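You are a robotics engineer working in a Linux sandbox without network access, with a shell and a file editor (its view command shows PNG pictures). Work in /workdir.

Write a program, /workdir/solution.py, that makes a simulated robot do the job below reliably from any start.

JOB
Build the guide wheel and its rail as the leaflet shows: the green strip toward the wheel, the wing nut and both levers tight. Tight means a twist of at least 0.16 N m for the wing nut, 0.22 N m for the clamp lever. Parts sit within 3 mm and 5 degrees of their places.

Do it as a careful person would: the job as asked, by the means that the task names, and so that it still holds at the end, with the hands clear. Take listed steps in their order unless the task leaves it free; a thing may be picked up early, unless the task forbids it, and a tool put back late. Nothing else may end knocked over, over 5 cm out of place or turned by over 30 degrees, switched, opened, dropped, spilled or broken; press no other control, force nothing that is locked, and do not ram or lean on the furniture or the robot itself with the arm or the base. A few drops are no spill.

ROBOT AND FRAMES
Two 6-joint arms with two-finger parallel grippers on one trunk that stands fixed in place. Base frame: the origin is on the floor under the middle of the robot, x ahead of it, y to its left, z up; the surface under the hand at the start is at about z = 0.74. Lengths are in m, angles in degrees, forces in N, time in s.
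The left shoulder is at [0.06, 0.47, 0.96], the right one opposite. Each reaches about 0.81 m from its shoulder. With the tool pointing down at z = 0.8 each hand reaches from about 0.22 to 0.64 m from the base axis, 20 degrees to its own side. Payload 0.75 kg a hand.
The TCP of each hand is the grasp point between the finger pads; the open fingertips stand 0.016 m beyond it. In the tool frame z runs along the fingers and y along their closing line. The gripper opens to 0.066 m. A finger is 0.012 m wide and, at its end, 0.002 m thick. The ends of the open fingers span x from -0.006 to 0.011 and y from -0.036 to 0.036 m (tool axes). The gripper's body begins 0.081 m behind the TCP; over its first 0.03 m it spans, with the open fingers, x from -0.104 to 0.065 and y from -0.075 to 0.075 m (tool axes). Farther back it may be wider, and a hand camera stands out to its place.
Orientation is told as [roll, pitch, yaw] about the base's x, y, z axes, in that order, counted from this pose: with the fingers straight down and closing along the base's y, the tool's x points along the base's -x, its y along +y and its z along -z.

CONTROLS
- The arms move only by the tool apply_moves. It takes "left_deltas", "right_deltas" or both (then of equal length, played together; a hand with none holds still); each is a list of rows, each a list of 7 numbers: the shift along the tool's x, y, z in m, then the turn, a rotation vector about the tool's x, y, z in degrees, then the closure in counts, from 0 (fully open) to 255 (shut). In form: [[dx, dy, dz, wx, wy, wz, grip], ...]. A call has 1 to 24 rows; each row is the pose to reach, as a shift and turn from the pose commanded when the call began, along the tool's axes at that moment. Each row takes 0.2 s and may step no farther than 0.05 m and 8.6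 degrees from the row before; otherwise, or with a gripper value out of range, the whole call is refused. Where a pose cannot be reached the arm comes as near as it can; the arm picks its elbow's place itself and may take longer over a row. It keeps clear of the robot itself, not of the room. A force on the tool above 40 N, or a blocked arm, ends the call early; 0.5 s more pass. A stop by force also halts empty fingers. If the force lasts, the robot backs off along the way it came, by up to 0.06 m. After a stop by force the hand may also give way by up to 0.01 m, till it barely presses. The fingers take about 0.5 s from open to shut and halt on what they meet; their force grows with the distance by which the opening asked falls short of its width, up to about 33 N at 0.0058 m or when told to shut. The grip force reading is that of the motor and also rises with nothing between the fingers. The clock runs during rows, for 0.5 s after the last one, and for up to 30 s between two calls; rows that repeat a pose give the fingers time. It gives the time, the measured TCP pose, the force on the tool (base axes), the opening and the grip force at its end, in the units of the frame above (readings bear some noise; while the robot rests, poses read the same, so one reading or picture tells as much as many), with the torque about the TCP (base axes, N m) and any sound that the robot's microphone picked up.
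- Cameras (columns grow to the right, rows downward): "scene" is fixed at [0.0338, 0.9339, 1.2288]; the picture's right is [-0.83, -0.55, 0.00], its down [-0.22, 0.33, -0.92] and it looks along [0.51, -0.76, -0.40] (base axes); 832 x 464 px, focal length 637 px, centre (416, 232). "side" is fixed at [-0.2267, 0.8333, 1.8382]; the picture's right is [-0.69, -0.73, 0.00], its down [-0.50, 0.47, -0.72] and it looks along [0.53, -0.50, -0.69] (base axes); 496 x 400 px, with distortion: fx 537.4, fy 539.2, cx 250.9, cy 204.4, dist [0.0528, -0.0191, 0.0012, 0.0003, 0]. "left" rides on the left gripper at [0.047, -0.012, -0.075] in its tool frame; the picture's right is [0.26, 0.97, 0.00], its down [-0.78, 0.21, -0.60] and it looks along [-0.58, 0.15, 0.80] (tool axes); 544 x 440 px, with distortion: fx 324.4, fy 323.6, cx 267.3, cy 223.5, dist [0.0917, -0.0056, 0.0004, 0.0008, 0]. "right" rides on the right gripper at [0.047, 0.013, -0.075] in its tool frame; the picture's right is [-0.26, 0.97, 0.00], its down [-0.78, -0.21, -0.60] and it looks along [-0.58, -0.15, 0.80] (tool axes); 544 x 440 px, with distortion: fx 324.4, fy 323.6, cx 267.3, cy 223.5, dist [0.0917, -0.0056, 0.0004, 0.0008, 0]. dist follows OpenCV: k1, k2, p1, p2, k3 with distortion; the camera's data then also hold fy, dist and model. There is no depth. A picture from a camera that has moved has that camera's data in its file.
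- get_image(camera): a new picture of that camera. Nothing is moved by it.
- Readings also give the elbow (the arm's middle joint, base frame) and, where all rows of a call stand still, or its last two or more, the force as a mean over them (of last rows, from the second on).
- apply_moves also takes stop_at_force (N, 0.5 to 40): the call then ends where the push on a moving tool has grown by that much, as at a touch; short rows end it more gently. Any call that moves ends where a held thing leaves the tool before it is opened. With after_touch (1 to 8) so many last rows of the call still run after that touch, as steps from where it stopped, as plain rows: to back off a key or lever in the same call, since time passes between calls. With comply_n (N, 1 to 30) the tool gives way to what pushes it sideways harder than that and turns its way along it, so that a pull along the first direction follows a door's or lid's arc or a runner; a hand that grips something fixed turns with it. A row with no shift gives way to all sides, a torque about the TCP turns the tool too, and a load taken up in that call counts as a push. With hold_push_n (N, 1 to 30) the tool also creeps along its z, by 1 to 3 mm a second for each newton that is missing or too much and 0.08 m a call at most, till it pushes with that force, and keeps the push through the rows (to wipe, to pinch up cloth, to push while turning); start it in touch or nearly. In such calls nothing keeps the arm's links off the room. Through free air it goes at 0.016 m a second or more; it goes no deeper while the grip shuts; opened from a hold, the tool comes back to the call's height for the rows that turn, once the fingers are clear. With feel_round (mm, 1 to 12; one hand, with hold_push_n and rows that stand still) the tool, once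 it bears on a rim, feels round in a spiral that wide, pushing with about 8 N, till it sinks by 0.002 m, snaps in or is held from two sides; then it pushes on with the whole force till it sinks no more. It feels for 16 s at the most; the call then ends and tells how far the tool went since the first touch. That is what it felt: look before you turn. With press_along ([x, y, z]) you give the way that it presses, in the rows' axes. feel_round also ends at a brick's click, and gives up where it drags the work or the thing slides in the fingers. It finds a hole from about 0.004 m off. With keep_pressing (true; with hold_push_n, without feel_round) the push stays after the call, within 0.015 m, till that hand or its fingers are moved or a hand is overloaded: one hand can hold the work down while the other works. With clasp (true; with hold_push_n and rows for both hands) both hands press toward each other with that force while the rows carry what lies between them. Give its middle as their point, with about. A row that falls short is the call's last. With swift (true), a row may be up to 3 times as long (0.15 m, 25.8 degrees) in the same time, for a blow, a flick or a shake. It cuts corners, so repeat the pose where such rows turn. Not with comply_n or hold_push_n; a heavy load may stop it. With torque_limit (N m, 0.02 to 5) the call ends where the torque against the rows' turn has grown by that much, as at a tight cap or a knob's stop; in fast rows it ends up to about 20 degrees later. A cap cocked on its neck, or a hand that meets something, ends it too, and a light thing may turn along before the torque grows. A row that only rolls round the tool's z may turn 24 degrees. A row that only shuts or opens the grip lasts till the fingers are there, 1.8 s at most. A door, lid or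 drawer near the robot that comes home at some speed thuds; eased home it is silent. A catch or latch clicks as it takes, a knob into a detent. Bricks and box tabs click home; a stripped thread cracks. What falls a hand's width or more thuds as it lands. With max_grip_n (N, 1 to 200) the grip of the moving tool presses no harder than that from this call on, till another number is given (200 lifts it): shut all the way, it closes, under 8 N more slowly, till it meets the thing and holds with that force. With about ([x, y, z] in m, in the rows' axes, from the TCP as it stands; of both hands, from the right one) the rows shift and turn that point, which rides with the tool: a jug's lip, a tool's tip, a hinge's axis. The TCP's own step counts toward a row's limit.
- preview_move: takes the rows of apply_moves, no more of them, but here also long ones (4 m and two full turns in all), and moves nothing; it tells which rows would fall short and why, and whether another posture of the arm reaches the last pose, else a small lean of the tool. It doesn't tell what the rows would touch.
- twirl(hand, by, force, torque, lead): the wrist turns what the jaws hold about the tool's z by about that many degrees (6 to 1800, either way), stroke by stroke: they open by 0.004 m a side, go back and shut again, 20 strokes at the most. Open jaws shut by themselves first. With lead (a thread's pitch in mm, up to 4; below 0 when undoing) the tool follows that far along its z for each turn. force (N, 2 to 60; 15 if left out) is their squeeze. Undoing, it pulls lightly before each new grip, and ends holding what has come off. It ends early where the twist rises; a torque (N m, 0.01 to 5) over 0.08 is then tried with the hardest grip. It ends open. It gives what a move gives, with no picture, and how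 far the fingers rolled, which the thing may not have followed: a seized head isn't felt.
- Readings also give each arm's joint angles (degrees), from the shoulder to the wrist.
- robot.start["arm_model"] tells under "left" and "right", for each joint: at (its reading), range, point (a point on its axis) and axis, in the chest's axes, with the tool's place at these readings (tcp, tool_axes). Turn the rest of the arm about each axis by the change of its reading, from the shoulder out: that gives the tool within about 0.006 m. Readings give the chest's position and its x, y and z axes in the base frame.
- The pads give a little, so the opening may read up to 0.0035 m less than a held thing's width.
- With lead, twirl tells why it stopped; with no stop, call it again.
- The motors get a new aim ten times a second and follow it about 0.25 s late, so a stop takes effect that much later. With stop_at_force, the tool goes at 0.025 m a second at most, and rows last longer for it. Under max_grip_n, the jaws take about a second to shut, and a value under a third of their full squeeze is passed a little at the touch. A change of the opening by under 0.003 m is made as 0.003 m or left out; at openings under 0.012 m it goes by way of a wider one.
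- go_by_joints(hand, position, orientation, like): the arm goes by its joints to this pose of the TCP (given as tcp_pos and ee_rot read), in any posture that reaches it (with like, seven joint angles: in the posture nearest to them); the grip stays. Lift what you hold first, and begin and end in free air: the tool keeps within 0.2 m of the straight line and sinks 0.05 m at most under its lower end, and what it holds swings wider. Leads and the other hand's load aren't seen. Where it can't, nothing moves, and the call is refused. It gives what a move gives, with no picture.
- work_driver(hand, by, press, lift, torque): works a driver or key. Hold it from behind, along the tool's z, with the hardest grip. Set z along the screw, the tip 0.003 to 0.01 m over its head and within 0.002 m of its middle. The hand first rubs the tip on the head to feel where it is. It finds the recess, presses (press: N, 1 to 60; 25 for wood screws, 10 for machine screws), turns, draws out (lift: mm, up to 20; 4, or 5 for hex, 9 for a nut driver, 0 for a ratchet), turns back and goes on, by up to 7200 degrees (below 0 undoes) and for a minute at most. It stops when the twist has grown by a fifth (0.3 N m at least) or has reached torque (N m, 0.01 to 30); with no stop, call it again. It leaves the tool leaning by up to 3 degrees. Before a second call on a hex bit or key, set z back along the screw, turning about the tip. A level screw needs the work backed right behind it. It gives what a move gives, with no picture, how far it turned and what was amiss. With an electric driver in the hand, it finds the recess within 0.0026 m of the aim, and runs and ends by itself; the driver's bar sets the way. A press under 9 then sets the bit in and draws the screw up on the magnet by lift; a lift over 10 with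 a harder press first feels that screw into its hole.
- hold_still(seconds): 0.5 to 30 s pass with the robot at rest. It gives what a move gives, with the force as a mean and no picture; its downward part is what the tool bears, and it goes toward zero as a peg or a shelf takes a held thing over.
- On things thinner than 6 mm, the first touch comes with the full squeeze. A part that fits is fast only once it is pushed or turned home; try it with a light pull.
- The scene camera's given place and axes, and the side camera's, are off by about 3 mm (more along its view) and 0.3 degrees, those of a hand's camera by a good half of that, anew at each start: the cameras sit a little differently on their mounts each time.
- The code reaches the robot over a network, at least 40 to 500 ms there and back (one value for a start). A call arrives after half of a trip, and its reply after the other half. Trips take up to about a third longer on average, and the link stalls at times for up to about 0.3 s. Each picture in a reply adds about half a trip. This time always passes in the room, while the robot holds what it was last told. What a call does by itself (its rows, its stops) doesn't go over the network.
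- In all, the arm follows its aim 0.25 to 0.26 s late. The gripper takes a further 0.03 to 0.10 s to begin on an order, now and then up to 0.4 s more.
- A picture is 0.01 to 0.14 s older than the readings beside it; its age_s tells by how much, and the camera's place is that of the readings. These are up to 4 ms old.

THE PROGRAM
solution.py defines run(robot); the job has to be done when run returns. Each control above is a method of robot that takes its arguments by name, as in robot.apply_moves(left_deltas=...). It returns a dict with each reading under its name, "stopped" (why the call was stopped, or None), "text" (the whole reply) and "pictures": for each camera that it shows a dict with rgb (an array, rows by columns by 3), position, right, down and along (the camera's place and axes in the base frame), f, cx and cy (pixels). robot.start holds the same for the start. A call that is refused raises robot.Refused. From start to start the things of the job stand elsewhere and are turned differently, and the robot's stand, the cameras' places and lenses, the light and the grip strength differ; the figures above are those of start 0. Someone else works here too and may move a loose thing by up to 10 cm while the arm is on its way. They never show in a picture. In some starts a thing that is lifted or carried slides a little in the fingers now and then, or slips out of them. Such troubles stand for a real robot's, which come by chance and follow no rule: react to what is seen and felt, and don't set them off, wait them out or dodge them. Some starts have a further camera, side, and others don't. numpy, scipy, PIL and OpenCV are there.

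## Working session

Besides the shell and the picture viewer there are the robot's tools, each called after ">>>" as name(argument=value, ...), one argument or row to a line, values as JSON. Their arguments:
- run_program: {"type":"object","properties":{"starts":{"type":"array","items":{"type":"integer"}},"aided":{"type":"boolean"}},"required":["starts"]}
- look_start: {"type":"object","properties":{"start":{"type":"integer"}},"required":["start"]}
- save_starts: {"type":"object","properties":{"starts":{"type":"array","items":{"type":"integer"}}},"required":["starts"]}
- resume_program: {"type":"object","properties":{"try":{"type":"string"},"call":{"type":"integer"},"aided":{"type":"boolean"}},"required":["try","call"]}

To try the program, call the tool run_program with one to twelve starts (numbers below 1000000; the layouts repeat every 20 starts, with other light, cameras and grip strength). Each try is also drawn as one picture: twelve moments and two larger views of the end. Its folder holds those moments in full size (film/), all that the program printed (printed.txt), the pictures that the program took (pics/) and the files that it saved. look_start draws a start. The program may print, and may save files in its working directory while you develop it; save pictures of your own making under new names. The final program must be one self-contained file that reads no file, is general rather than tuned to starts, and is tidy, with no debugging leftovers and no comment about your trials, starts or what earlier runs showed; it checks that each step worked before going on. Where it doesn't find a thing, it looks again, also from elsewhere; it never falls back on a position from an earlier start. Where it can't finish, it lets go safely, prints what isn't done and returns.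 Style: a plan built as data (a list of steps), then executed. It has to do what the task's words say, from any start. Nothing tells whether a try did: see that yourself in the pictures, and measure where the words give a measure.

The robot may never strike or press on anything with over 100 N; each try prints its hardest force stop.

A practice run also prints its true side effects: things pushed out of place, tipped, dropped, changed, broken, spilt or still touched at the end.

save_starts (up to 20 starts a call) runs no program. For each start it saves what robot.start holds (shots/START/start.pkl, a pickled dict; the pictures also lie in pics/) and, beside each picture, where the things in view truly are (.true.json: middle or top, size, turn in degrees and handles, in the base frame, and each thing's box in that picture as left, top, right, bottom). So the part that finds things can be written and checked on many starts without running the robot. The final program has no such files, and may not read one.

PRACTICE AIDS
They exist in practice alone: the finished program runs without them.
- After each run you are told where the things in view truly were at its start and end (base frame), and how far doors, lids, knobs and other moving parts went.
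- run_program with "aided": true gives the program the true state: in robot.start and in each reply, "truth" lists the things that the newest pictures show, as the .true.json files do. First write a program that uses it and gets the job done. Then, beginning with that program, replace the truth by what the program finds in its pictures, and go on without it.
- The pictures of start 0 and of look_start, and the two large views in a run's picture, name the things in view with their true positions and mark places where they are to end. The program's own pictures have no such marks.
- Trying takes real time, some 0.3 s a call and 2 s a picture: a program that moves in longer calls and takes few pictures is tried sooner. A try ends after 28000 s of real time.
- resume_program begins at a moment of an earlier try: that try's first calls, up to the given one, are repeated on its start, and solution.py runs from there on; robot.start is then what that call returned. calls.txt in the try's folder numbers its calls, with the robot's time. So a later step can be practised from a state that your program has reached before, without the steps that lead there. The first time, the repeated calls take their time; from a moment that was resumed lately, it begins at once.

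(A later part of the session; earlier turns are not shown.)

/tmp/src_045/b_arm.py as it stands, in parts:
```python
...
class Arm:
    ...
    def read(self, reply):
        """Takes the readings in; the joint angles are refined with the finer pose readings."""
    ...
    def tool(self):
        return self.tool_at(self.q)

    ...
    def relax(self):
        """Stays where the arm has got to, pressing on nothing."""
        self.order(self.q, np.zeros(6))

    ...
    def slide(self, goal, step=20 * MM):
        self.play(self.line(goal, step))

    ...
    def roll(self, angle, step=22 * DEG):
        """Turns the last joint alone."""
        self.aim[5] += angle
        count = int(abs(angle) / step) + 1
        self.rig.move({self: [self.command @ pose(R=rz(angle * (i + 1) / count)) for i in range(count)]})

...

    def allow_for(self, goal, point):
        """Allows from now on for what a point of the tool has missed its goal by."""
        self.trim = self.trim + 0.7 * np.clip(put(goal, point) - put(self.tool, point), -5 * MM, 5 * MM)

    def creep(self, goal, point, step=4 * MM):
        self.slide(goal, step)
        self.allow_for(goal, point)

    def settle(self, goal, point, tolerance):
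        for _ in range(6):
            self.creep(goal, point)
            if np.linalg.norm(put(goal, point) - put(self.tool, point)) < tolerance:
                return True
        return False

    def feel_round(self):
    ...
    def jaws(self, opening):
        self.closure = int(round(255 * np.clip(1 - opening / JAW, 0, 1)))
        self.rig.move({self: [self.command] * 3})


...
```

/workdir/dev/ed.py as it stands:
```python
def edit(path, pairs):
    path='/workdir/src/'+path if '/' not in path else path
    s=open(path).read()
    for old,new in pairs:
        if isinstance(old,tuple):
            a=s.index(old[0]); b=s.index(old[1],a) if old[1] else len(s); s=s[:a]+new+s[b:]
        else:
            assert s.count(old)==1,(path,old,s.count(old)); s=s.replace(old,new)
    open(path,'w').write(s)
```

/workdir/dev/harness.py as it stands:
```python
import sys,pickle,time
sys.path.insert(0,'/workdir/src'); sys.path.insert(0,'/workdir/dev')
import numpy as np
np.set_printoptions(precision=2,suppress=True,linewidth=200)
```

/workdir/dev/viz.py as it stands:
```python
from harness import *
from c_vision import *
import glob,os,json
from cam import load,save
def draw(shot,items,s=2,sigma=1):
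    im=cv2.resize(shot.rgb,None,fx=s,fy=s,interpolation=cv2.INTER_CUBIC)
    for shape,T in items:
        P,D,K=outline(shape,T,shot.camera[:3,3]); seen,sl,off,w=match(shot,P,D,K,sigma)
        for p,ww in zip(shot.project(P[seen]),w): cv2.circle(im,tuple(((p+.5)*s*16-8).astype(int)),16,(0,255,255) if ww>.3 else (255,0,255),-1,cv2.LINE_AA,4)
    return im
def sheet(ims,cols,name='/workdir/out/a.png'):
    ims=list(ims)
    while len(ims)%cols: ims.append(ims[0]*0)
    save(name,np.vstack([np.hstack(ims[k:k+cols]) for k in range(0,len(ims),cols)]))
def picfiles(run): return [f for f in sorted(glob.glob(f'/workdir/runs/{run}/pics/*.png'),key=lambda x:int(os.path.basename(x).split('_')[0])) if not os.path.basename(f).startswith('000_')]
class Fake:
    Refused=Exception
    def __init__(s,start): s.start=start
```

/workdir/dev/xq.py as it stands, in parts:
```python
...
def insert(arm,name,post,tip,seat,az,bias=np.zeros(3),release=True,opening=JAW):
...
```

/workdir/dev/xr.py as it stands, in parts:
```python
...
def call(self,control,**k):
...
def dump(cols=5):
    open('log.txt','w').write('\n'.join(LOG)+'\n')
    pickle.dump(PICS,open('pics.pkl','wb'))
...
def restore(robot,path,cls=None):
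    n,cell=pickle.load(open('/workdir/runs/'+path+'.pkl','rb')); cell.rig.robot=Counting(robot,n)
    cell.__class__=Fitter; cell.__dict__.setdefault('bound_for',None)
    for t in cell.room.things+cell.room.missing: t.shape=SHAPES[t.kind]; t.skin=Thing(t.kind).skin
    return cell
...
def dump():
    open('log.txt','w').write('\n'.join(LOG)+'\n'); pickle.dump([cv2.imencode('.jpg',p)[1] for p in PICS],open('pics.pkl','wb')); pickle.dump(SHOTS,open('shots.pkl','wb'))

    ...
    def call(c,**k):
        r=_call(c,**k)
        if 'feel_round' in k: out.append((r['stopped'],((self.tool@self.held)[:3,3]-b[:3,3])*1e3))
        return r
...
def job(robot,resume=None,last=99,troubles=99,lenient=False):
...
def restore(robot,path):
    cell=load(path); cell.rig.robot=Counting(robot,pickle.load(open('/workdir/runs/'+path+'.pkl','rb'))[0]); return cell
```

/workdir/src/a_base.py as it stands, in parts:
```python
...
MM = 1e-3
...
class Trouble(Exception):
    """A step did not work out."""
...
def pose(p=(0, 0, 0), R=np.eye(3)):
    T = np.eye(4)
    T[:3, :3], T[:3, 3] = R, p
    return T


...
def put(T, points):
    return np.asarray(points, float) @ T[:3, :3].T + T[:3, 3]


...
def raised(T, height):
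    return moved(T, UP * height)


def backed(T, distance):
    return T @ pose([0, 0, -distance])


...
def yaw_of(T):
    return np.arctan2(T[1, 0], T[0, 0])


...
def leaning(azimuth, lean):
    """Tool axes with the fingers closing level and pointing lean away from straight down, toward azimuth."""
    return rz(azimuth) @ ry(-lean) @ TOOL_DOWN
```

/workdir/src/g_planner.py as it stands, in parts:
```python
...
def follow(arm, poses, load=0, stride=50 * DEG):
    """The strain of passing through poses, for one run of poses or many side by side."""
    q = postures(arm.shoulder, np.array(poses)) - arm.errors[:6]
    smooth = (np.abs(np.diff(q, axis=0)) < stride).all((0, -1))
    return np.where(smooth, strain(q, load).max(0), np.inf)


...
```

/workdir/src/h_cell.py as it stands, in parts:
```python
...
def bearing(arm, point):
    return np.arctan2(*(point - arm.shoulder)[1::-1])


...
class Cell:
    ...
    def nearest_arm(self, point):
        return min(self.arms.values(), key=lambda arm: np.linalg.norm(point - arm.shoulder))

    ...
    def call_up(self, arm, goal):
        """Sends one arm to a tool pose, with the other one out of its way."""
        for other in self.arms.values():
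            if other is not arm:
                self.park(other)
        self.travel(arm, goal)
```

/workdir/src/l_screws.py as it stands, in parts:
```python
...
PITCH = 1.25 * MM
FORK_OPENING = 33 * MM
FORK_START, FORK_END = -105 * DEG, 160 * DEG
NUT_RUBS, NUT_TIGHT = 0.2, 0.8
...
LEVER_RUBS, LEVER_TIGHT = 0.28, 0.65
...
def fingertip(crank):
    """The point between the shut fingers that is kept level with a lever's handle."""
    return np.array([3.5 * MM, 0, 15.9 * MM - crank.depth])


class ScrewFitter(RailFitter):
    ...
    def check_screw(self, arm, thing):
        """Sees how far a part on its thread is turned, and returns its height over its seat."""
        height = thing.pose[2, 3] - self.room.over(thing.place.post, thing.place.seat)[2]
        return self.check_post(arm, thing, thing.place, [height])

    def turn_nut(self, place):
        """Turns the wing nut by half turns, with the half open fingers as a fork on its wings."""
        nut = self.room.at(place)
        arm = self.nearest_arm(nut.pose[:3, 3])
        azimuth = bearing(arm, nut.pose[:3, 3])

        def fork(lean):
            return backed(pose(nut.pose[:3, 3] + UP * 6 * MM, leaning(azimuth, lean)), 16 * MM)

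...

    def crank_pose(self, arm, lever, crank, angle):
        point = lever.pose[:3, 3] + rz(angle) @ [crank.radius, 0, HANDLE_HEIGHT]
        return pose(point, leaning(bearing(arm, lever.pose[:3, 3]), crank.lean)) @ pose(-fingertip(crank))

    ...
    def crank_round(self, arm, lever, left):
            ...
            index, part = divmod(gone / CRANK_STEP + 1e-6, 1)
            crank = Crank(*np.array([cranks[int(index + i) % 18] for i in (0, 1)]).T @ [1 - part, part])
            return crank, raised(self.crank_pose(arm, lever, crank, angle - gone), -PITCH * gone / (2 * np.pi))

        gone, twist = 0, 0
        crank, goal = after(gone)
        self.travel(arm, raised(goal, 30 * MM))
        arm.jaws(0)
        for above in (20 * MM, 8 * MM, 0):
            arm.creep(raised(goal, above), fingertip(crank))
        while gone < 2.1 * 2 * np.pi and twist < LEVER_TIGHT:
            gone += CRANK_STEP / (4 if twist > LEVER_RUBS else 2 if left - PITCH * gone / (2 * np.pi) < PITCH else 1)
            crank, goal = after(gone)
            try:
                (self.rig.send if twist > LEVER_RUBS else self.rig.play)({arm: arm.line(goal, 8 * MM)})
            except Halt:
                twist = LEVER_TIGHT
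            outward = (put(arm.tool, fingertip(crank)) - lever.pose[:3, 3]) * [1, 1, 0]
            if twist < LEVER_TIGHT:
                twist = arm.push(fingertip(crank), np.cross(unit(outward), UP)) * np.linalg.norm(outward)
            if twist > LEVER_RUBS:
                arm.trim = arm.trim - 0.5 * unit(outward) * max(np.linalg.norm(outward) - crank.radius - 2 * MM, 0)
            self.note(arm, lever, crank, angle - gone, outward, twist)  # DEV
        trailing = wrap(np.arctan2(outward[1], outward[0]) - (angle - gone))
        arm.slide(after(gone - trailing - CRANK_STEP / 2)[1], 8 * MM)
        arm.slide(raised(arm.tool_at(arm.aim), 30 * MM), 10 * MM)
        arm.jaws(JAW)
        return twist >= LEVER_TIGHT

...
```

>>> resume_program(
  try="051_start200",
  call=480,
)

```text
start 200: the program crashed; ended at 713 s after 49 calls; force stops 0; side effects: none; picture: runs/052_start200/film.png
truly, at the start (base frame, m): bronze bush middle [0.598, -0.293, 0.747], turned 45.0 degrees; wheel disc middle [0.427, 0.284, 0.765], turned -8.0 degrees; wheel tyre middle [0.697, 0.313, 0.758], turned 126.0 degrees; wheel hub middle [0.612, 0.506, 0.759], turned -145.0 degrees; ball bearing middle [0.457, -0.197, 0.748], turned 131.0 degrees; black spacer middle [0.393, 0.447, 0.746], turned 92.0 degrees; guide rail middle [0.414, -0.01, 0.748], turned -73.0 degrees; post sleeve middle [0.727, -0.25, 0.761], turned 106.0 degrees; post sleeve middle [0.608, -0.159, 0.761], turned -164.0 degrees; wing nut middle [0.474, 0.48, 0.752], turned 76.0 degrees; clamp lever middle [0.533, -0.444, 0.752], turned 165.0 degrees; clamp lever middle [0.693, -0.415, 0.752], turned -139.0 degrees
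truly, at the end (base frame, m): bronze bush middle [0.53, 0.04, 0.771], turned 95.0 degrees; wheel disc middle [0.53, 0.04, 0.803], turned 34.0 degrees; wheel tyre middle [0.531, 0.039, 0.799], turned 105.0 degrees; wheel hub middle [0.53, 0.039, 0.816], turned -166.0 degrees; ball bearing middle [0.53, 0.04, 0.836], turned -116.0 degrees; black spacer middle [0.53, 0.04, 0.85], turned 152.0 degrees; guide rail middle [0.414, -0.01, 0.748], turned -73.0 degrees; post sleeve middle [0.727, -0.25, 0.761], turned 106.0 degrees; post sleeve middle [0.608, -0.159, 0.761], turned -164.0 degrees; wing nut middle [0.53, 0.04, 0.876], turned -42.0 degrees; clamp lever middle [0.533, -0.444, 0.752], turned 165.0 degrees; clamp lever middle [0.693, -0.415, 0.752], turned -139.0 degrees; leaflet middle [0.916, -0.014, 0.873], turned -90.0 degrees
lean 14 [-43.  54. -60.   1.  78.  -3.] -1.4
 still 1.4 2.2 2.7 3.1 3.9 4.5 4.9 5.3
 rows 5.7(-0.68 0.36) 6.0(-0.69 0.33) 6.4(-0.69 0.25) 6.9(-0.74 0.25) 7.4(-0.83 0.35) 7.6(-0.84 0.34) 7.8(-0.86 0.32) 8.3(-0.88 0.29)
 still 12.3 12.3 12.4 12.4
 roll 3.8 13.2 11.9 8.4 14.4 10.4 12.0 14.0 12.2 9.3
 big roll 9.2 15.1 11.4 8.6 17.3 12.8
 jaws 13.7 14.0 14.1 14.1 14.2 14.3
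Traceback (most recent call last):
  File "solution.py", line 26, in run
    q=arm.aim.copy(); q[5]+=15*DEG; arm.order(q,arm.way); out.append(z())
                                    ~~~~~~~~~^^^^^^^^^^^
  File "/workdir/src/b_arm.py", line 122, in order
    stopped = self.rig.call("go_by_joints", hand=self.side, position=T[:3, 3].tolist(),
              ~~~~~~~~~~~~~^^^^^^^^^^^^^^^^^^^^^^^^^^^^^^^^^^^^^^^^^^^^^^^^^^^^^^^^^^^^
  File "/workdir/dev/xr.py", line 19, in call
    r=_call(self,control,**k)
  File "/workdir/src/b_arm.py", line 243, in call
    raise Trouble(f"{control} was refused: {refusal}") from None
a_base.Trouble: go_by_joints was refused: it found no way there; nothing moved
```

```bash
cd /workdir; cat > solution.py <<'E'
import sys; sys.path.insert(0,'/workdir/dev')
from xr import *
def run(robot):
    cell=restore(robot,'051_start200/s09'); nut=cell.room.at(NUT); arm=cell.nearest_arm(nut.pose[:3,3]); az=bearing(arm,nut.pose[:3,3])
    try:
      for lean in (14,22,30):
        T=backed(pose(nut.pose[:3,3]+UP*55*MM,leaning(az,lean*DEG)),16*MM)
        def z(): return '%.1f'%((arm.tool[2,3]-T[2,3])*1e3)
        cell.call_up(arm,T)
        for side in (1,-1):
            arm.slide(raised(T,side*15*MM)); arm.settle(T,PAD,2*MM); z0=z(); arm.relax()
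            print('lean',lean,(arm.q/DEG).round(),z0,z())
            out=[]
            for i in range(4): cell.rig.call('hold_still',seconds=1); out.append(z())
            print(' still',*out); out=[]
            for i in range(8): arm.roll(15*DEG); out.append(z())
            print(' roll',*out); out=[]
            for i in range(5): arm.roll((-1)**(i+1)*120*DEG); out.append(z())
            print(' big roll',*out,((arm.tool[:2,3]-T[:2,3])*1e3).round(1)); out=[]
    finally: dump()
E
```

```text
(no output)
```

>>> resume_program(
  try="051_start200",
  call=480,
)

```text
start 200: the program crashed; ended at 656 s after 4 calls; force stops 0; side effects: none; picture: runs/053_start200/film.png
truly, at the start (base frame, m): bronze bush middle [0.598, -0.293, 0.747], turned 45.0 degrees; wheel disc middle [0.427, 0.284, 0.765], turned -8.0 degrees; wheel tyre middle [0.697, 0.313, 0.758], turned 126.0 degrees; wheel hub middle [0.612, 0.506, 0.759], turned -145.0 degrees; ball bearing middle [0.457, -0.197, 0.748], turned 131.0 degrees; black spacer middle [0.393, 0.447, 0.746], turned 92.0 degrees; guide rail middle [0.414, -0.01, 0.748], turned -73.0 degrees; post sleeve middle [0.727, -0.25, 0.761], turned 106.0 degrees; post sleeve middle [0.608, -0.159, 0.761], turned -164.0 degrees; wing nut middle [0.474, 0.48, 0.752], turned 76.0 degrees; clamp lever middle [0.533, -0.444, 0.752], turned 165.0 degrees; clamp lever middle [0.693, -0.415, 0.752], turned -139.0 degrees
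truly, at the end (base frame, m): wheel disc middle [0.53, 0.04, 0.803], turned 34.0 degrees; wheel tyre middle [0.531, 0.039, 0.799], turned 105.0 degrees; wheel hub middle [0.53, 0.039, 0.816], turned -166.0 degrees; ball bearing middle [0.53, 0.04, 0.836], turned -116.0 degrees; black spacer middle [0.53, 0.04, 0.85], turned 152.0 degrees; guide rail middle [0.414, -0.01, 0.748], turned -73.0 degrees; post sleeve middle [0.727, -0.25, 0.761], turned 106.0 degrees; post sleeve middle [0.608, -0.159, 0.761], turned -164.0 degrees; wing nut middle [0.53, 0.04, 0.876], turned -42.0 degrees; clamp lever middle [0.533, -0.444, 0.752], turned 165.0 degrees; clamp lever middle [0.693, -0.415, 0.752], turned -139.0 degrees; leaflet middle [0.916, -0.014, 0.873], turned -90.0 degrees
Traceback (most recent call last):
  File "solution.py", line 11, in run
    arm.slide(raised(T,side*15*MM)); arm.settle(T,PAD,2*MM); z0=z(); arm.relax()
    ~~~~~~~~~^^^^^^^^^^^^^^^^^^^^^^
  File "/workdir/src/b_arm.py", line 187, in slide
    self.play(self.line(goal, step))
    ~~~~~~~~~^^^^^^^^^^^^^^^^^^^^^^^
  File "/workdir/src/b_arm.py", line 184, in play
    self.rig.play({self: poses})
    ~~~~~~~~~~~~~^^^^^^^^^^^^^^^
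  File "/workdir/src/b_arm.py", line 268, in play
    self.send(paths)
    ~~~~~~~~~^^^^^^^
  File "/workdir/src/b_arm.py", line 259, in send
    legs = {arm: list(itertools.pairwise([arm.command, *arm.commands(path)])) for arm, path in paths.items()}
                                                        ~~~~~~~~~~~~^^^^^^
  File "/workdir/src/b_arm.py", line 168, in commands
    path = [self.joints_for(T) for T in poses]
            ~~~~~~~~~~~~~~~^^^
  File "/workdir/src/b_arm.py", line 98, in joints_for
    raise Trouble(f"the {self.side} arm cannot reach a pose")
a_base.Trouble: the left arm cannot reach a pose
```

```bash
cd /workdir; sed -i 's/for lean in (14,22,30)/for lean in (16,23,30)/; s/UP\*55\*MM/UP*40*MM/; s/side\*15\*MM/side*10*MM/' solution.py
```

```text
(no output)
```

>>> resume_program(
  try="051_start200",
  call=480,
)

```text
start 200: the program ran to its end; ended at 832 s after 140 calls; force stops 0; side effects: none; picture: runs/054_start200/film.png
truly, at the start (base frame, m): bronze bush middle [0.598, -0.293, 0.747], turned 45.0 degrees; wheel disc middle [0.427, 0.284, 0.765], turned -8.0 degrees; wheel tyre middle [0.697, 0.313, 0.758], turned 126.0 degrees; wheel hub middle [0.612, 0.506, 0.759], turned -145.0 degrees; ball bearing middle [0.457, -0.197, 0.748], turned 131.0 degrees; black spacer middle [0.393, 0.447, 0.746], turned 92.0 degrees; guide rail middle [0.414, -0.01, 0.748], turned -73.0 degrees; post sleeve middle [0.727, -0.25, 0.761], turned 106.0 degrees; post sleeve middle [0.608, -0.159, 0.761], turned -164.0 degrees; wing nut middle [0.474, 0.48, 0.752], turned 76.0 degrees; clamp lever middle [0.533, -0.444, 0.752], turned 165.0 degrees; clamp lever middle [0.693, -0.415, 0.752], turned -139.0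 degrees
truly, at the end (base frame, m): wheel disc middle [0.53, 0.04, 0.803], turned 34.0 degrees; wheel tyre middle [0.531, 0.039, 0.799], turned 105.0 degrees; wheel hub middle [0.53, 0.039, 0.816], turned -166.0 degrees; ball bearing middle [0.53, 0.04, 0.836], turned -116.0 degrees; black spacer middle [0.53, 0.04, 0.85], turned 152.0 degrees; guide rail middle [0.414, -0.01, 0.748], turned -73.0 degrees; post sleeve middle [0.727, -0.25, 0.761], turned 106.0 degrees; post sleeve middle [0.608, -0.159, 0.761], turned -164.0 degrees; wing nut middle [0.53, 0.04, 0.876], turned -42.0 degrees; clamp lever middle [0.533, -0.444, 0.752], turned 165.0 degrees; clamp lever middle [0.693, -0.415, 0.752], turned -139.0 degrees; leaflet middle [0.916, -0.014, 0.873], turned -90.0 degrees
lean 16 [-43.  50. -52.   0.  72.  -2.] -0.5 1.7
 still 1.1 1.0 0.9 0.9
 roll 2.0 -1.6 -3.0 -2.3 -0.3 0.0 -0.0 1.4
 big roll -0.4 0.5 0.6 1.5 -0.4 [-0.8  0.9]
lean 16 [-43.  51. -53.   0.  73.  -2.] -0.1 0.5
 still 0.8 0.8 0.9 0.9
 roll -1.8 -0.4 -0.6 -2.7 -1.5 -3.0 -2.4 -0.2
 big roll 0.7 -1.2 -0.7 3.1 0.9 [ 0.4 -0.4]
lean 23 [-43.  42. -35.   0.  56.  -3.] 0.0 0.2
 still 0.6 0.9 1.2 1.4
 roll 1.6 1.6 1.1 1.1 1.1 0.6 0.6 0.2
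 big roll 0.4 0.6 0.7 1.6 1.9 [0.5 0.3]
lean 23 [-43.  43. -35.   0.  56.  -2.] 0.1 -0.1
 still 0.1 0.2 0.2 0.2
 roll 0.8 1.2 1.0 2.3 2.3 2.0 -0.0 1.2
 big roll 1.2 1.6 1.9 1.4 1.6 [0.9 0.5]
lean 30 [-43.  37. -23.   0.  42.  -2.] -0.2 -0.2
 still 0.1 0.2 0.4 0.6
 roll 0.5 -0.1 -0.1 0.3 0.5 0.7 0.8 0.7
 big roll 1.0 1.5 1.3 2.1 1.1 [ 0.3 -0.6]
lean 30 [-43.  37. -24.   1.  43.  -3.] -1.3 -1.0
 still -0.5 -0.3 0.0 0.2
 roll 0.2 0.3 0.5 0.5 0.4 0.2 0.1 0.7
 big roll 0.3 0.4 0.6 0.3 0.8 [0.9 0.7]
```

```bash
cd /workdir; f() { sed 's/  */ /g; s/stopped \(in row [0-9]* \)\?(\(left\|right\) hand): the force on the tool passed[^<]*/\1FORCE /; s/ sd \[[^]]*\]//; s/ w 0\.0/ w/; s/tcp \[[^]]*\] //; s/ t[0-9]* / /' | cut -c1-130; }; a=$(grep -n "n718 " runs/051_start200/log.txt | head -1 | cut -d: -f1); sed -n "$a,+22p" runs/051_start200/log.txt | f; echo; python3 - <<'E' | f
import re
L=open('/workdir/runs/051_start201/log.txt').read().split('\n')
a=next(i for i,l in enumerate(L) if l.startswith('STEP 10')); b=next(i for i,l in enumerate(L) if l.startswith('STEP 11'))
num=lambda s:[float(x) for x in re.findall(r'-?\d+\.?\d*(?:e-?\d+)?',s)]
k=[i for i in range(a,b) if 'err' in L[i] and max(map(abs,num(re.search(r'err (\[.*?\])',L[i])[1])[:2]))>15]
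print(k)
print('\n'.join(L[k[0]-16:k[0]+14]))
E
```

```text
roll l n718 err [-3.2 -1. -3.9] [-0.1 1.1 2. ] F [-0.4, -0.1, 2.8] T [-0.25, -0.19, 0.33] w347 
roll l n719 err [-3.1 -0.7 -4.2] [0.2 1.2 2. ] F [4.0, -6.8, 4.3] T [-0.13, -0.14, 0.35] w352 
roll l n720 err [-3.1 0.1 -4.1] [0.3 1.4 2.3] F [-17.1, 15.1, -2.1] T [-0.29, -0.08, 0.34] w354 
roll l n721 err [-2.6 0.4 -4.2] [0.3 1.2 2.4] F [13.5, -14.6, 6.5] T [0.19, 0.12, 0.38] w352 
roll l n722 err [-2.5 1.2 -4.5] [0.3 1.4 2.5] F [5.3, -6.7, 3.7] T [-0.03, -0.06, 0.37] w354 
roll l n723 err [-2.7 2.3 -4.6] [0.5 1.4 3. ] F [-13.6, 11.9, -0.6] T [-0.27, -0.07, 0.44] w357 
roll l n724 err [-2.3 3.2 -4.8] [0.5 1.6 3.1] F [-11.7, 8.9, 0.6] T [-0.1, -0.14, 0.49] w358 
roll l n725 err [-2. 4.6 -4.5] [0.7 1.6 2.2] F [-24.6, 22.7, -3.7] T [-0.25, -0.23, 0.26] w355 
roll l n726 err [-1.2 5. -4.7] [0.6 1.8 3.4] F [-0.9, 0.6, 5.0] T [-0.19, 0.03, 0.46] w354 
roll l n727 err [-0.9 6.3 -4.6] [0.9 1.8 3.6] F [-26.9, 23.8, -2.6] T [-0.39, -0.16, 0.49] w354 
roll l n728 err [ 3.8 7.6 -2. ] [0.7 0.8 1.2] F [-14.1, 15.1, -0.7] T [0.23, 0.35, -0.04] w328 
roll l n729 err [ 9.5 10.5 -1.6] [0.4 0.3 2.2] F [-4.8, 7.8, -0.4] T [-0.25, -0.18, 0.05] w323 
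roll l n730 err [14.1 13.9 -0.4] [ 0.2 -0. 2.6] F [19.3, -12.2, 7.1] T [0.07, 0.3, 0.1] w323 
roll l n731 err [18.2 17.5 0.1] [-0. -0.4 3.4] F [-4.8, 8.9, -3.7] T [-0.23, -0.19, 0.16] w333 
roll l n732 err [19. 17.9 3.8] [ 0.1 -0.5 3.2] F [15.9, -6.7, 8.3] T [0.02, 0.25, 0.09] w322 
roll l n733 err [19.7 18.8 2.8] [-0.1 -0.7 2.9] F [7.1, -0.6, 3.2] T [-0.15, -0.07, 0.04] w322 
roll l n734 err [19.7 19.2 2.6] [-0.1 -0.5 3.7] F [-6.5, 12.1, -2.0] T [-0.05, -0.05, 0.2] w322 
roll l n735 err [20.9 19.9 3. ] [-0.1 -0.7 3.7] F [-10.5, 15.4, -3.3] T [-0.31, -0.22, 0.16] w322 
roll l n736 err [18.2 19.1 2.7] [ 0.4 -0.5 1.8] F [17.4, -7.5, 6.7] T [0.19, 0.07, 0.06] w315 
jaws l n737 err [21.5 32.7 1.7] [2.1 0.3 0.6] F [-1.1, 9.0, 10.6] T [-0.04, 0.21, -0.51] w621 
roll l n738 err [16.6 34.8 -1. ] [ 20.3 -14.4 -129.9] F [13.2, -12.4, 2.4] T [0.16, 0.18, -0.03] w603 STOP in row 3 FORCE 
go relax l n739 [-40. 57. -58. 1. 78. 133.] [0.55 0.07 0.9 ] |F| 1 
TROUBLE n739 tighten the wing nut in row 3 FORCE < move:255 roll:198 turn_nut:81 attempt:74

[528, 529, 530, 531, 557, 558, 559, 598, 599, 600, 626, 627, 628, 741, 742, 743, 744, 745, 746, 747, 748, 749, 750, 790, 791, 792,
go travel r n586 [ 43. 53. -53. 2. 73. 1.] [ 0.52 -0.03 0.92] |F| 18 
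 see 39 s88 post nut 0.55/109 [0. 0. 0.2] [-0.6 -0.4 -0.2] at [539.4 -8.3 865.8] yaw -41
turn_nut r n589 err [-1.9 2. 0.9] [0.1 0. 0.1] F [-11.0, -10.2, 1.3] T [-0.25, 0.14, -0.02] w661 
settle r n590 err [-0.2 -0.2 0.1] [0. 0.1 0.1] F [-14.3, -13.2, 0.5] T [-0.29, 0.16, 0.03] w661 
 see 40 s89 post nut 0.49/130 [ 0. 0. -0.] [-0.4 -0.1 0.1] at [539.7 -8.1 865.8] yaw -41
roll r n593 err [1.3 0.9 0.5] [ 0.4 -0.3 0. ] F [0.4, -0.1, 1.7] T [-0.13, 0.2, 0.0] w661 
jaws r n594 err [1.8 0.9 0.4] [ 0.3 -0.3 0.1] F [-13.9, -12.5, -1.4] T [0.28, -0.19, -0.02] w331 
roll r n595 err [ 2.3 -0.1 0.2] [ 0.1 -0.3 0.7] F [-5.5, -4.2, 2.5] T [-0.17, 0.23, 0.01] w331 
roll r n596 err [0.3 3.7 1.5] [ 0.4 -0.8 1.3] F [-9.1, -7.8, -1.5] T [0.09, -0.34, 0.02] w331 
roll r n597 err [0.9 2.2 1.5] [ 0.6 -0.2 0.2] F [-5.9, -5.4, 0.9] T [0.08, -0.18, 0.0] w331 
jaws r n598 err [ 0.3 1.3 -0.9] [ 0.4 -0.1 0.2] F [5.9, 5.7, 2.9] T [-0.14, 0.31, -0.03] w661 
roll r n599 err [ 0. 1.2 -2.9] [0.4 0. 0.1] F [0.6, 0.7, 1.6] T [-0.12, 0.02, 0.03] w661 
settle r n600 err [ 0.5 -0.6 0.2] [ 0. -0.2 0.2] F [19.3, 18.7, -1.1] T [-0.15, 0.18, 0.01] w661 
 see 41 s90 post nut 0.50/131 [ -0. 0. -28.4] [-0.6 -0.3 -1.2] at [539.5 -8.2 864.7] yaw -69
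roll r n603 err [1.5 0.8 6.1] [ 0.4 -0.4 -0.1] F [7.1, 6.1, -2.4] T [0.04, -0.19, -0.04] w661 
jaws r n604 err [1.8 0.4 8.4] [ 0.2 -0.5 -0. ] F [-3.6, -3.6, -3.6] T [0.24, -0.12, 0.01] w331 
roll r n605 err [ 22.7 -25. 11.3] [-0.8 -1.5 -1.1] F [4.9, -3.8, 0.8] T [0.22, -0.08, 0.23] w338 
roll r n606 err [ 30.1 -34.7 8.7] [-0.8 -1.1 -2.9] F [-2.8, -10.7, -3.7] T [-0.27, 0.02, 0.01] w323 
roll r n607 err [ 31.3 -30.3 13.5] [ 0.6 -1.5 -4.4] F [8.9, -1.4, -0.2] T [-0.08, 0.31, -0.09] w319 
jaws r n608 err [ 39.7 -39.1 17.8] [ 0.3 -2.3 -4.4] F [21.0, 5.8, 5.9] T [-0.27, 0.2, 0.0] w65 
roll r n609 err [ 1.4 1.4 16.8] [ 1.1 -1. -0.3] F [-4.1, -4.2, -0.5] T [-0.03, 0.04, 0.0] w661 
settle r n610 err [ 0.5 -0.6 -0.2] [0. 0.1 0.1] F [-0.7, 0.5, 4.1] T [-0.22, 0.12, 0.0] w661 
 see 42 s91 post nut 0.56/114 [-0. -0. 91.1] [-0. 0.2 -0. ] at [540. -7.7 864.6] yaw 22 #3 of [29 32 36 64 49 33]
roll r n613 err [ 0.2 -1.8 -5.6] [-0.2 0.3 0.3] F [5.0, 4.0, 3.0] T [-0.11, 0.26, 0.02] w661 
jaws r n614 err [ 0.1 -1.8 -5.2] [-0.4 0.3 0.3] F [-17.2, -14.0, -1.1] T [0.24, -0.15, -0.02] w331 
roll r n615 err [-1.4 8.5 2.2] [ 0.8 -1.1 1.7] F [5.2, 7.1, 3.6] T [0.13, -0.47, 0.07] w334 
roll r n616 err [ 1.2 0. -2.1] [ 0.2 -0. 0.1] F [-4.8, -5.2, 1.1] T [0.26, -0.15, -0.05] w331 
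jaws r n617 err [ 1.4 -0.8 -3.1] [-0. -0. 0.1] F [-8.9, -7.9, 0.5] T [0.27, -0.15, -0.01] w661 
roll r n618 err [ 1.2 -1.4 -5. ] [-0.1 0.4 -0.5] F [-12.2, -10.3, -0.1] T [0.1, 0.02, -0.03] w661 
settle r n619 err [ 1. -1.5 -5.8] [-0.4 0.1 0.1] F [15.9, 14.8, -2.8] T [0.05, 0.11, -0.03] w661 
```

```bash
cd /workdir; python3 - <<'E'
import sys; sys.path.insert(0,'dev')
from ed import edit
edit('src/b_arm.py',[("""            if np.linalg.norm(put(goal, point) - put(self.tool, point)) < tolerance:
                return True
        return False
""","""            if self.off(goal, point) < tolerance:
                break
        self.relax()
        return self.off(goal, point) < tolerance + 2 * MM
"""),("""    def allow_for(self, goal, point):""","""    def off(self, goal, point):
        return np.linalg.norm(put(goal, point) - put(self.tool, point))

    def allow_for(self, goal, point):"""),
("""    def settle(self, goal, point, tolerance):
""","""    def settle(self, goal, point, tolerance):
        \"\"\"Gets a point of the tool to its goal, and leaves the joints with no lead through which they would drift.\"\"\"
""")])
E
grep -n "STEP 16" runs/051_start208/log.txt; dev/st 051_start208 16 0 400 'crank|see|TROUB|STOP' | cut -c1-110 | sed -n 1,75p; cat dev/q1.py | head -30
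```

```text
1305:STEP 16 tighten the left lever cpu 231
 see 117 s198 post lever 0.81/94 [-0. 0.1 0.6] [-0.4 0.5 0.2] at [636.2 6.8 813.9] yaw 41
crank_round l n1478 t1881 tcp [635.3 58.7 870.6] err [0.2 3. -8.6] [0.4 0.3 0.2] F [6.9, -4.2, 2.1] w 
crank_round l n1479 t1883 tcp [635.9 56.5 867.6] err [0.8 0.7 0.4] [0.2 0.1 0.1] F [-5.7, 2.9, 2.9] w 
crank_round l n1480 t1884 tcp [635.9 56.2 859.4] err [0.8 0.5 0.2] [0.3 0.1 -0.] F [-9.4, 6.3, 2.9] w 
crank n1481 aim 110 at 112 r 42/46 lean 42 d 10 z -2.3 twist 0.10 [-6.8 3.4 1.5]
crank n1482 aim 90 at 90 r 46/46 lean 48 d 10 z 0.7 twist 0.01 [1.7 -1.4 3.6]
crank n1483 aim 70 at 68 r 44/43 lean 54 d 10 z 2.7 twist -0.06 [-18.1 12.5 3.8]
crank n1484 aim 50 at 51 r 49/46 lean 57 d 1 z 3.5 twist 0.02 [-18.2 11.5 3.7]
crank n1485 aim 30 at 34 r 44/40 lean 57 d -5 z 2.6 twist 0.07 [27.7 -16.4 -6.5]
crank n1486 aim 10 at 4 r 41/40 lean 57 d -5 z 4.1 twist -0.07 [-20.6 15.1 2.6]
crank n1487 aim -10 at -18 r 44/40 lean 57 d -5 z 2.6 twist -0.10 [-1.9 1.6 2.4]
crank n1488 aim -30 at -32 r 42/40 lean 57 d -5 z 2.9 twist -0.03 [24.9 -20.9 -5.7]
crank n1489 aim -50 at -51 r 50/46 lean 57 d 1 z 3.9 twist -0.05 [-0.2 0.1 2.8]
crank n1490 aim -70 at -69 r 46/43 lean 54 d 10 z 2.7 twist 0.02 [23. -20.5 -7.5]
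crank n1491 aim -90 at -87 r 49/46 lean 48 d 10 z 4.2 twist 0.17 [0.4 -1. -7.4]
crank n1492 aim -110 at -104 r 48/46 lean 42 d 10 z 9.2 twist 0.32 [22.5 -21.4 -4.3]
crank n1493 aim -115 at -113 r 50/47 lean 40 d 10 z 2.1 twist 0.11 [22.2 -20.6 -5.5]
crank n1494 aim -135 at -131 r 50/48 lean 35 d 10 z 5.4 twist 0.13 [3.7 -3.9 -5.8]
crank n1495 aim -155 at -148 r 45/47 lean 32 d 10 z 11.4 twist 0.13 [8.3 -7.9 -4.2]
crank n1496 aim -175 at -173 r 46/49 lean 30 d 10 z 5.2 twist 0.04 [4.6 -3.9 3.]
crank n1497 aim 165 at 169 r 47/48 lean 31 d 10 z -0.3 twist 0.06 [-3.5 3.4 2.3]
crank n1498 aim 145 at 146 r 43/47 lean 34 d 10 z 3.0 twist 0.02 [1.5 -1.1 4.]
crank n1499 aim 125 at 126 r 45/48 lean 38 d 10 z -0.5 twist 0.03 [4.9 -3.5 3.1]
crank n1500 aim 105 at 107 r 45/46 lean 44 d 10 z -4.4 twist 0.11 [8.5 -6.5 1.8]
crank n1501 aim 85 at 85 r 44/45 lean 50 d 10 z 0.9 twist -0.02 [-18.6 10.9 2.5]
crank n1502 aim 65 at 61 r 42/44 lean 55 d 8 z 3.0 twist -0.13 [-3.1 2.1 4.]
crank n1503 aim 45 at 39 r 43/44 lean 57 d -1 z 2.2 twist -0.11 [-13.6 9.5 3.4]
crank n1504 aim 25 at 18 r 42/40 lean 57 d -5 z 8.6 twist -0.08 [18.8 -13.5 -6.1]
crank n1505 aim 5 at 3 r 41/40 lean 57 d -5 z 4.2 twist -0.02 [-18.4 14.3 2.9]
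crank n1506 aim -15 at -23 r 43/40 lean 57 d -5 z 1.8 twist -0.10 [18.6 -15.5 -5.4]
crank n1507 aim -35 at -39 r 45/42 lean 57 d -3 z 1.5 twist -0.08 [15.5 -13.3 -5.8]
crank n1508 aim -55 at -60 r 48/45 lean 56 d 3 z -4.8 twist -0.19 [3.3 -1.6 3.1]
crank n1509 aim -75 at -78 r 47/44 lean 52 d 10 z -6.6 twist -0.17 [-0.1 -0.5 -6.6]
crank n1510 aim -95 at -93 r 50/46 lean 46 d 10 z -0.6 twist 0.13 [0.8 -2.2 -7.4]
crank n1511 aim -115 at -110 r 49/47 lean 40 d 10 z 0.4 twist 0.22 [1.2 -1.1 -6.6]
crank n1512 aim -135 at -129 r 49/48 lean 35 d 10 z 5.0 twist 0.19 [21.7 -19.1 -4.3]
crank n1513 aim -155 at -150 r 46/47 lean 32 d 10 z 5.1 twist 0.08 [-2.5 1.9 -5.3]
crank n1514 aim -175 at -172 r 48/49 lean 30 d 10 z 0.1 twist 0.05 [-17.3 11.7 -0.3]
crank n1515 aim 165 at 167 r 48/48 lean 31 d 10 z -3.2 twist 0.04 [-19.9 14.9 -0.2]
crank n1516 aim 145 at 149 r 45/47 lean 34 d 10 z -7.0 twist 0.08 [12.3 -8.3 1.5]
crank n1517 aim 125 at 128 r 46/48 lean 38 d 10 z -5.2 twist 0.10 [10.5 -6.1 2.2]
crank n1518 aim 105 at 107 r 44/46 lean 44 d 10 z -1.9 twist 0.09 [5. -3.4 3.4]
crank n1519 aim 85 at 82 r 42/45 lean 50 d 10 z 2.3 twist -0.15 [-19.2 10.4 3.2]
crank_round l n1520 t1928 tcp [661.5 40.4 858.9] err [-0.9 -4.2 2.5] [0.1 -0.3 -0.2] F [25.5, -16.5, -5.7] w 
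crank_round l n1521 t1929 tcp [660.3 42.4 887.9] err [-2.1 -2.2 1.6] [0.1 0. -0.] F [2.3, -2.0, -7.6] w 
 see 118 s199 post lever 0.85/96 [-0. 0. -57.] [-0.2 0.5 -0.4] at [636.4 6.8 813.5] yaw -16 #10 of [47 42 42 3
crank_round l n1531 t1943 tcp [668.8 32.3 877.3] err [-1.2 0.1 -1.] [-0.1 0.1 -0.3] F [3.8, -2.4, 4.5] w 
crank_round l n1532 t1944 tcp [668.9 32.6 864.9] err [-1.2 0.4 -1.4] [0.1 0.3 -0.1] F [-7.8, 5.2, 3.5] w 
crank_round l n1533 t1946 tcp [668.1 33. 854.8] err [-1.9 0.7 -3.5] [0.4 0.7 -0.1] F [-14.7, 8.5, 2.6] w 
crank n1534 aim 53 at 51 r 49/46 lean 60 d 7 z 4.3 twist -0.06 [-17.6 11.5 4.5]
crank n1535 aim 33 at 32 r 48/46 lean 57 d -5 z 3.8 twist -0.03 [-20.9 14.1 2.1]
crank n1536 aim 13 at 11 r 43/40 lean 57 d -5 z 7.9 twist -0.03 [8.3 -6.4 -5.3]
crank n1537 aim -7 at -5 r 43/40 lean 57 d -5 z 2.9 twist 0.02 [-17.7 13.6 2.3]
crank n1538 aim -27 at -25 r 42/40 lean 57 d -5 z 3.7 twist 0.01 [24.5 -20.1 -5.5]
crank n1539 aim -47 at -44 r 48/46 lean 57 d 1 z 4.0 twist 0.04 [-19.4 17.6 2.4]
crank n1540 aim -67 at -62 r 42/43 lean 57 d 10 z 3.2 twist 0.16 [22.9 -21.1 -6.3]
crank n1541 aim -87 at -83 r 44/46 lean 51 d 10 z 3.0 twist 0.22 [21.1 -19.3 -5.9]
crank n1542 aim -107 at -103 r 45/46 lean 42 d 10 z 3.1 twist 0.19 [-19.3 17. 1.2]
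crank n1543 aim -127 at -126 r 44/46 lean 39 d 10 z 2.4 twist 0.04 [21.7 -19.1 -4.8]
crank n1544 aim -147 at -146 r 47/49 lean 33 d 10 z 2.3 twist 0.03 [-9.7 7.1 2.]
crank n1545 aim -167 at -168 r 42/46 lean 33 d 10 z 3.0 twist -0.01 [19. -16.9 -3.2]
crank n1546 aim 173 at 170 r 48/49 lean 30 d 10 z 3.2 twist -0.04 [-20.4 14. 0.7]
crank n1547 aim 153 at 151 r 45/46 lean 33 d 10 z 2.0 twist -0.04 [25.7 -18.3 -2.9]
crank n1548 aim 133 at 127 r 47/46 lean 36 d 10 z 3.6 twist -0.17 [-19.2 13.3 0.1]
crank n1549 aim 113 at 108 r 48/46 lean 42 d 10 z 2.0 twist -0.22 [26.5 -17.9 -4.2]
crank n1550 aim 93 at 93 r 48/46 lean 48 d 10 z -3.2 twist 0.01 [-15. 10. 3.2]
crank n1551 aim 73 at 70 r 46/43 lean 54 d 10 z 2.2 twist -0.12 [-20.5 12.2 2.8]
crank n1552 aim 53 at 51 r 50/46 lean 60 d 7 z 2.8 twist -0.06 [-15.8 9.6 4.2]
crank n1553 aim 33 at 32 r 49/46 lean 57 d -5 z 2.0 twist -0.03 [-20.1 13.1 2.2]
crank n1554 aim 13 at 26 r 47/40 lean 57 d -5 z 4.4 twist 0.18 [0.7 0.5 -6.8]
crank n1555 aim -7 at 18 r 46/40 lean 57 d -5 z 4.5 twist 0.33 [0.2 2.3 1.7]
crank n1556 aim -12 at 12 r 39/40 lean 57 d -5 z 5.7 twist 0.26 [28.2 -17.8 -4.]
crank n1557 aim -32 at -16 r 37/42 lean 57 d -3 z 6.2 twist 0.17 [24.3 -17.8 -3.]
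crank n1558 aim -52 at -52 r 48/45 lean 57 d 3 z 14.7 twist 0.00 [-11.5 10.9 -1.3]
crank n1559 aim -72 at -68 r 43/44 lean 55 d 10 z 2.6 twist 0.17 [21.7 -19.7 -6.2]
from xr import *
c=load('051_start208/s15'); arm=c.arms['left']; lever=c.room.at(LEVERS[0]); az=bearing(arm,lever.pose[:3,3])
print(arm.shoulder,lever.pose[:3,3],(arm.errors[:6]/DEG).round(1))
planner=Planner(c.room,c.arms,lever); solids=Solids([*planner.others,(lever.shape[:2],raised(lever.pose,2*MM))])
for radius in (31,34,37,40,43):
  for depth in (10,4,-2,-5):
    o=[]
    for lean in (51,54,57,60,63,66,69):
        cr=Crank(radius*MM,lean*DEG,depth*MM); T=c.crank_pose(arm,lever,cr,az); q=postures(arm.shoulder,T)-arm.errors[:6]
        g=c.room.clearance(hand_skin('left',0),T,Solids([(lever.shape[:2],lever.pose)]),.03); g2=c.room.clearance(hand_skin('left',0),T,Solids(planner.others),.03)
        o.append('%4.1f/%3.0f/%3.0f g%4.1f/%2.0f'%(follow(arm,[T]),q[1]/DEG,q[2]/DEG,g*1e3,g2*1e3))
    print(radius,'%3d'%depth,*o,sep='|')
```

```bash
cd /workdir; python3 - <<'E'
import sys; sys.path.insert(0,'dev')
from ed import edit
edit('src/l_screws.py',[("FORK_OPENING = 33 * MM","FORK_OPENING, ASTRAY = 30 * MM, 11 * MM"),
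(("    def turn_nut(self, place):","    def crank_pose("),'''    def stroke(self, arm, fork, start, left):
        """Rolls the half open fingers from a start angle on, pushing the nut's wings; returns the twist at the end."""
        rest, twist = arm.aim[5], 0
        arm.roll(start)
        arm.jaws(FORK_OPENING)
        with contextlib.suppress(Halt):
            while arm.aim[5] - rest < FORK_END - DEG and twist < NUT_TIGHT and arm.off(fork, MIDDLE) < ASTRAY:
                step = 3 * DEG if twist > NUT_RUBS else 60 * DEG if left > 2.5 * MM else 15 * DEG
                arm.roll(min(step, rest + FORK_END - arm.aim[5]))
                twist = -arm.torque @ arm.tool[:3, 2]
            arm.roll(-15 * DEG)
        if astray := arm.off(fork, MIDDLE) > ASTRAY / 2:
            arm.relax()
        arm.jaws(JAW)
        if astray:
            arm.slide(backed(arm.tool, 30 * MM), 10 * MM)
        arm.roll(rest - arm.aim[5])
        return twist

    def turn_nut(self, place):
        """Turns the wing nut by half turns, with the fingers as a fork on its wings."""
        nut = self.room.at(place)
        arm = self.nearest_arm(nut.pose[:3, 3])
        azimuth = bearing(arm, nut.pose[:3, 3])

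        def fork(lean):
            return backed(pose(nut.pose[:3, 3] + UP * 9 * MM, leaning(azimuth, lean)), 12 * MM)

        lean = min(np.arange(10, 36, 2) * DEG, key=lambda lean: follow(arm, [fork(lean)], 3) + (lean / (10 * DEG)) ** 2)
        self.call_up(arm, backed(fork(lean), 30 * MM))
        self.check_screw(arm, nut)
        for _ in range(24):
            arm.settle(fork(lean), PAD, 2 * MM)
            left = self.check_screw(arm, nut)
            twist = self.stroke(arm, fork(lean), FORK_START + (azimuth - yaw_of(nut.pose) - FORK_START) % np.pi, left)
            if twist >= NUT_TIGHT:
                break
        arm.slide(backed(fork(lean), 30 * MM))
        if twist < NUT_TIGHT or self.check_screw(arm, nut) > HOME:
            raise Trouble("the wing nut does not get tight on its seat")

'''),
("""        for above in (20 * MM, 8 * MM, 0):
            arm.creep(raised(goal, above), fingertip(crank))
""","""        arm.slide(raised(goal, 10 * MM), 5 * MM)
        arm.settle(goal, fingertip(crank), 2 * MM)
"""),
("""            if twist > LEVER_RUBS:
                arm.trim =""","""            arm.trim[2] = np.clip(arm.trim[2] + 0.25 * (goal - arm.tool)[2, 3], -5 * MM, 5 * MM)
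            if twist > LEVER_RUBS:
                arm.trim ="""),
])
E
grep -n "def stroke" -A3 src/l_screws.py | head -5; grep -n "def crank_pose" src/l_screws.py; grep "checkpoint s15" runs/051_start208/log.txt; grep "checkpoint s09" runs/051_start201/log.txt
cat > solution.py <<'E'
import sys; sys.path.insert(0,'/workdir/dev')
from xr import *
def run(robot): job(robot,resume='051_start200/s09',last=10,troubles=4)
E
```

```text
54:    def stroke(self, arm, fork, start, left):
55-        """Rolls the half open fingers from a start angle on, pushing the nut's wings; returns the twist at the end."""
56-        rest, twist = arm.aim[5], 0
57-        arm.roll(start)
95:    def crank_pose(self, arm, lever, crank, angle):
checkpoint s15 1465
checkpoint s09 574
```

>>> resume_program(
  try="051_start200",
  call=480,
)

```text
start 200: the program ran to its end; ended at 926 s after 240 calls; force stops 0; side effects: none; picture: runs/055_start200/film.png
truly, at the start (base frame, m): bronze bush middle [0.598, -0.293, 0.747], turned 45.0 degrees; wheel disc middle [0.427, 0.284, 0.765], turned -8.0 degrees; wheel tyre middle [0.697, 0.313, 0.758], turned 126.0 degrees; wheel hub middle [0.612, 0.506, 0.759], turned -145.0 degrees; ball bearing middle [0.457, -0.197, 0.748], turned 131.0 degrees; black spacer middle [0.393, 0.447, 0.746], turned 92.0 degrees; guide rail middle [0.414, -0.01, 0.748], turned -73.0 degrees; post sleeve middle [0.727, -0.25, 0.761], turned 106.0 degrees; post sleeve middle [0.608, -0.159, 0.761], turned -164.0 degrees; wing nut middle [0.474, 0.48, 0.752], turned 76.0 degrees; clamp lever middle [0.533, -0.444, 0.752], turned 165.0 degrees; clamp lever middle [0.693, -0.415, 0.752], turned -139.0 degrees
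truly, at the end (base frame, m): wheel disc middle [0.53, 0.04, 0.803], turned 34.0 degrees; wheel tyre middle [0.531, 0.039, 0.799], turned 105.0 degrees; wheel hub middle [0.53, 0.039, 0.816], turned -166.0 degrees; ball bearing middle [0.53, 0.04, 0.836], turned -116.0 degrees; black spacer middle [0.53, 0.04, 0.85], turned 152.0 degrees; guide rail middle [0.414, -0.01, 0.748], turned -73.0 degrees; post sleeve middle [0.727, -0.25, 0.761], turned 106.0 degrees; post sleeve middle [0.608, -0.159, 0.761], turned -164.0 degrees; wing nut middle [0.53, 0.04, 0.869], turned -12.0 degrees; clamp lever middle [0.533, -0.444, 0.752], turned 165.0 degrees; clamp lever middle [0.693, -0.415, 0.752], turned -139.0 degrees; leaflet middle [0.916, -0.014, 0.873], turned -90.0 degrees
done
```

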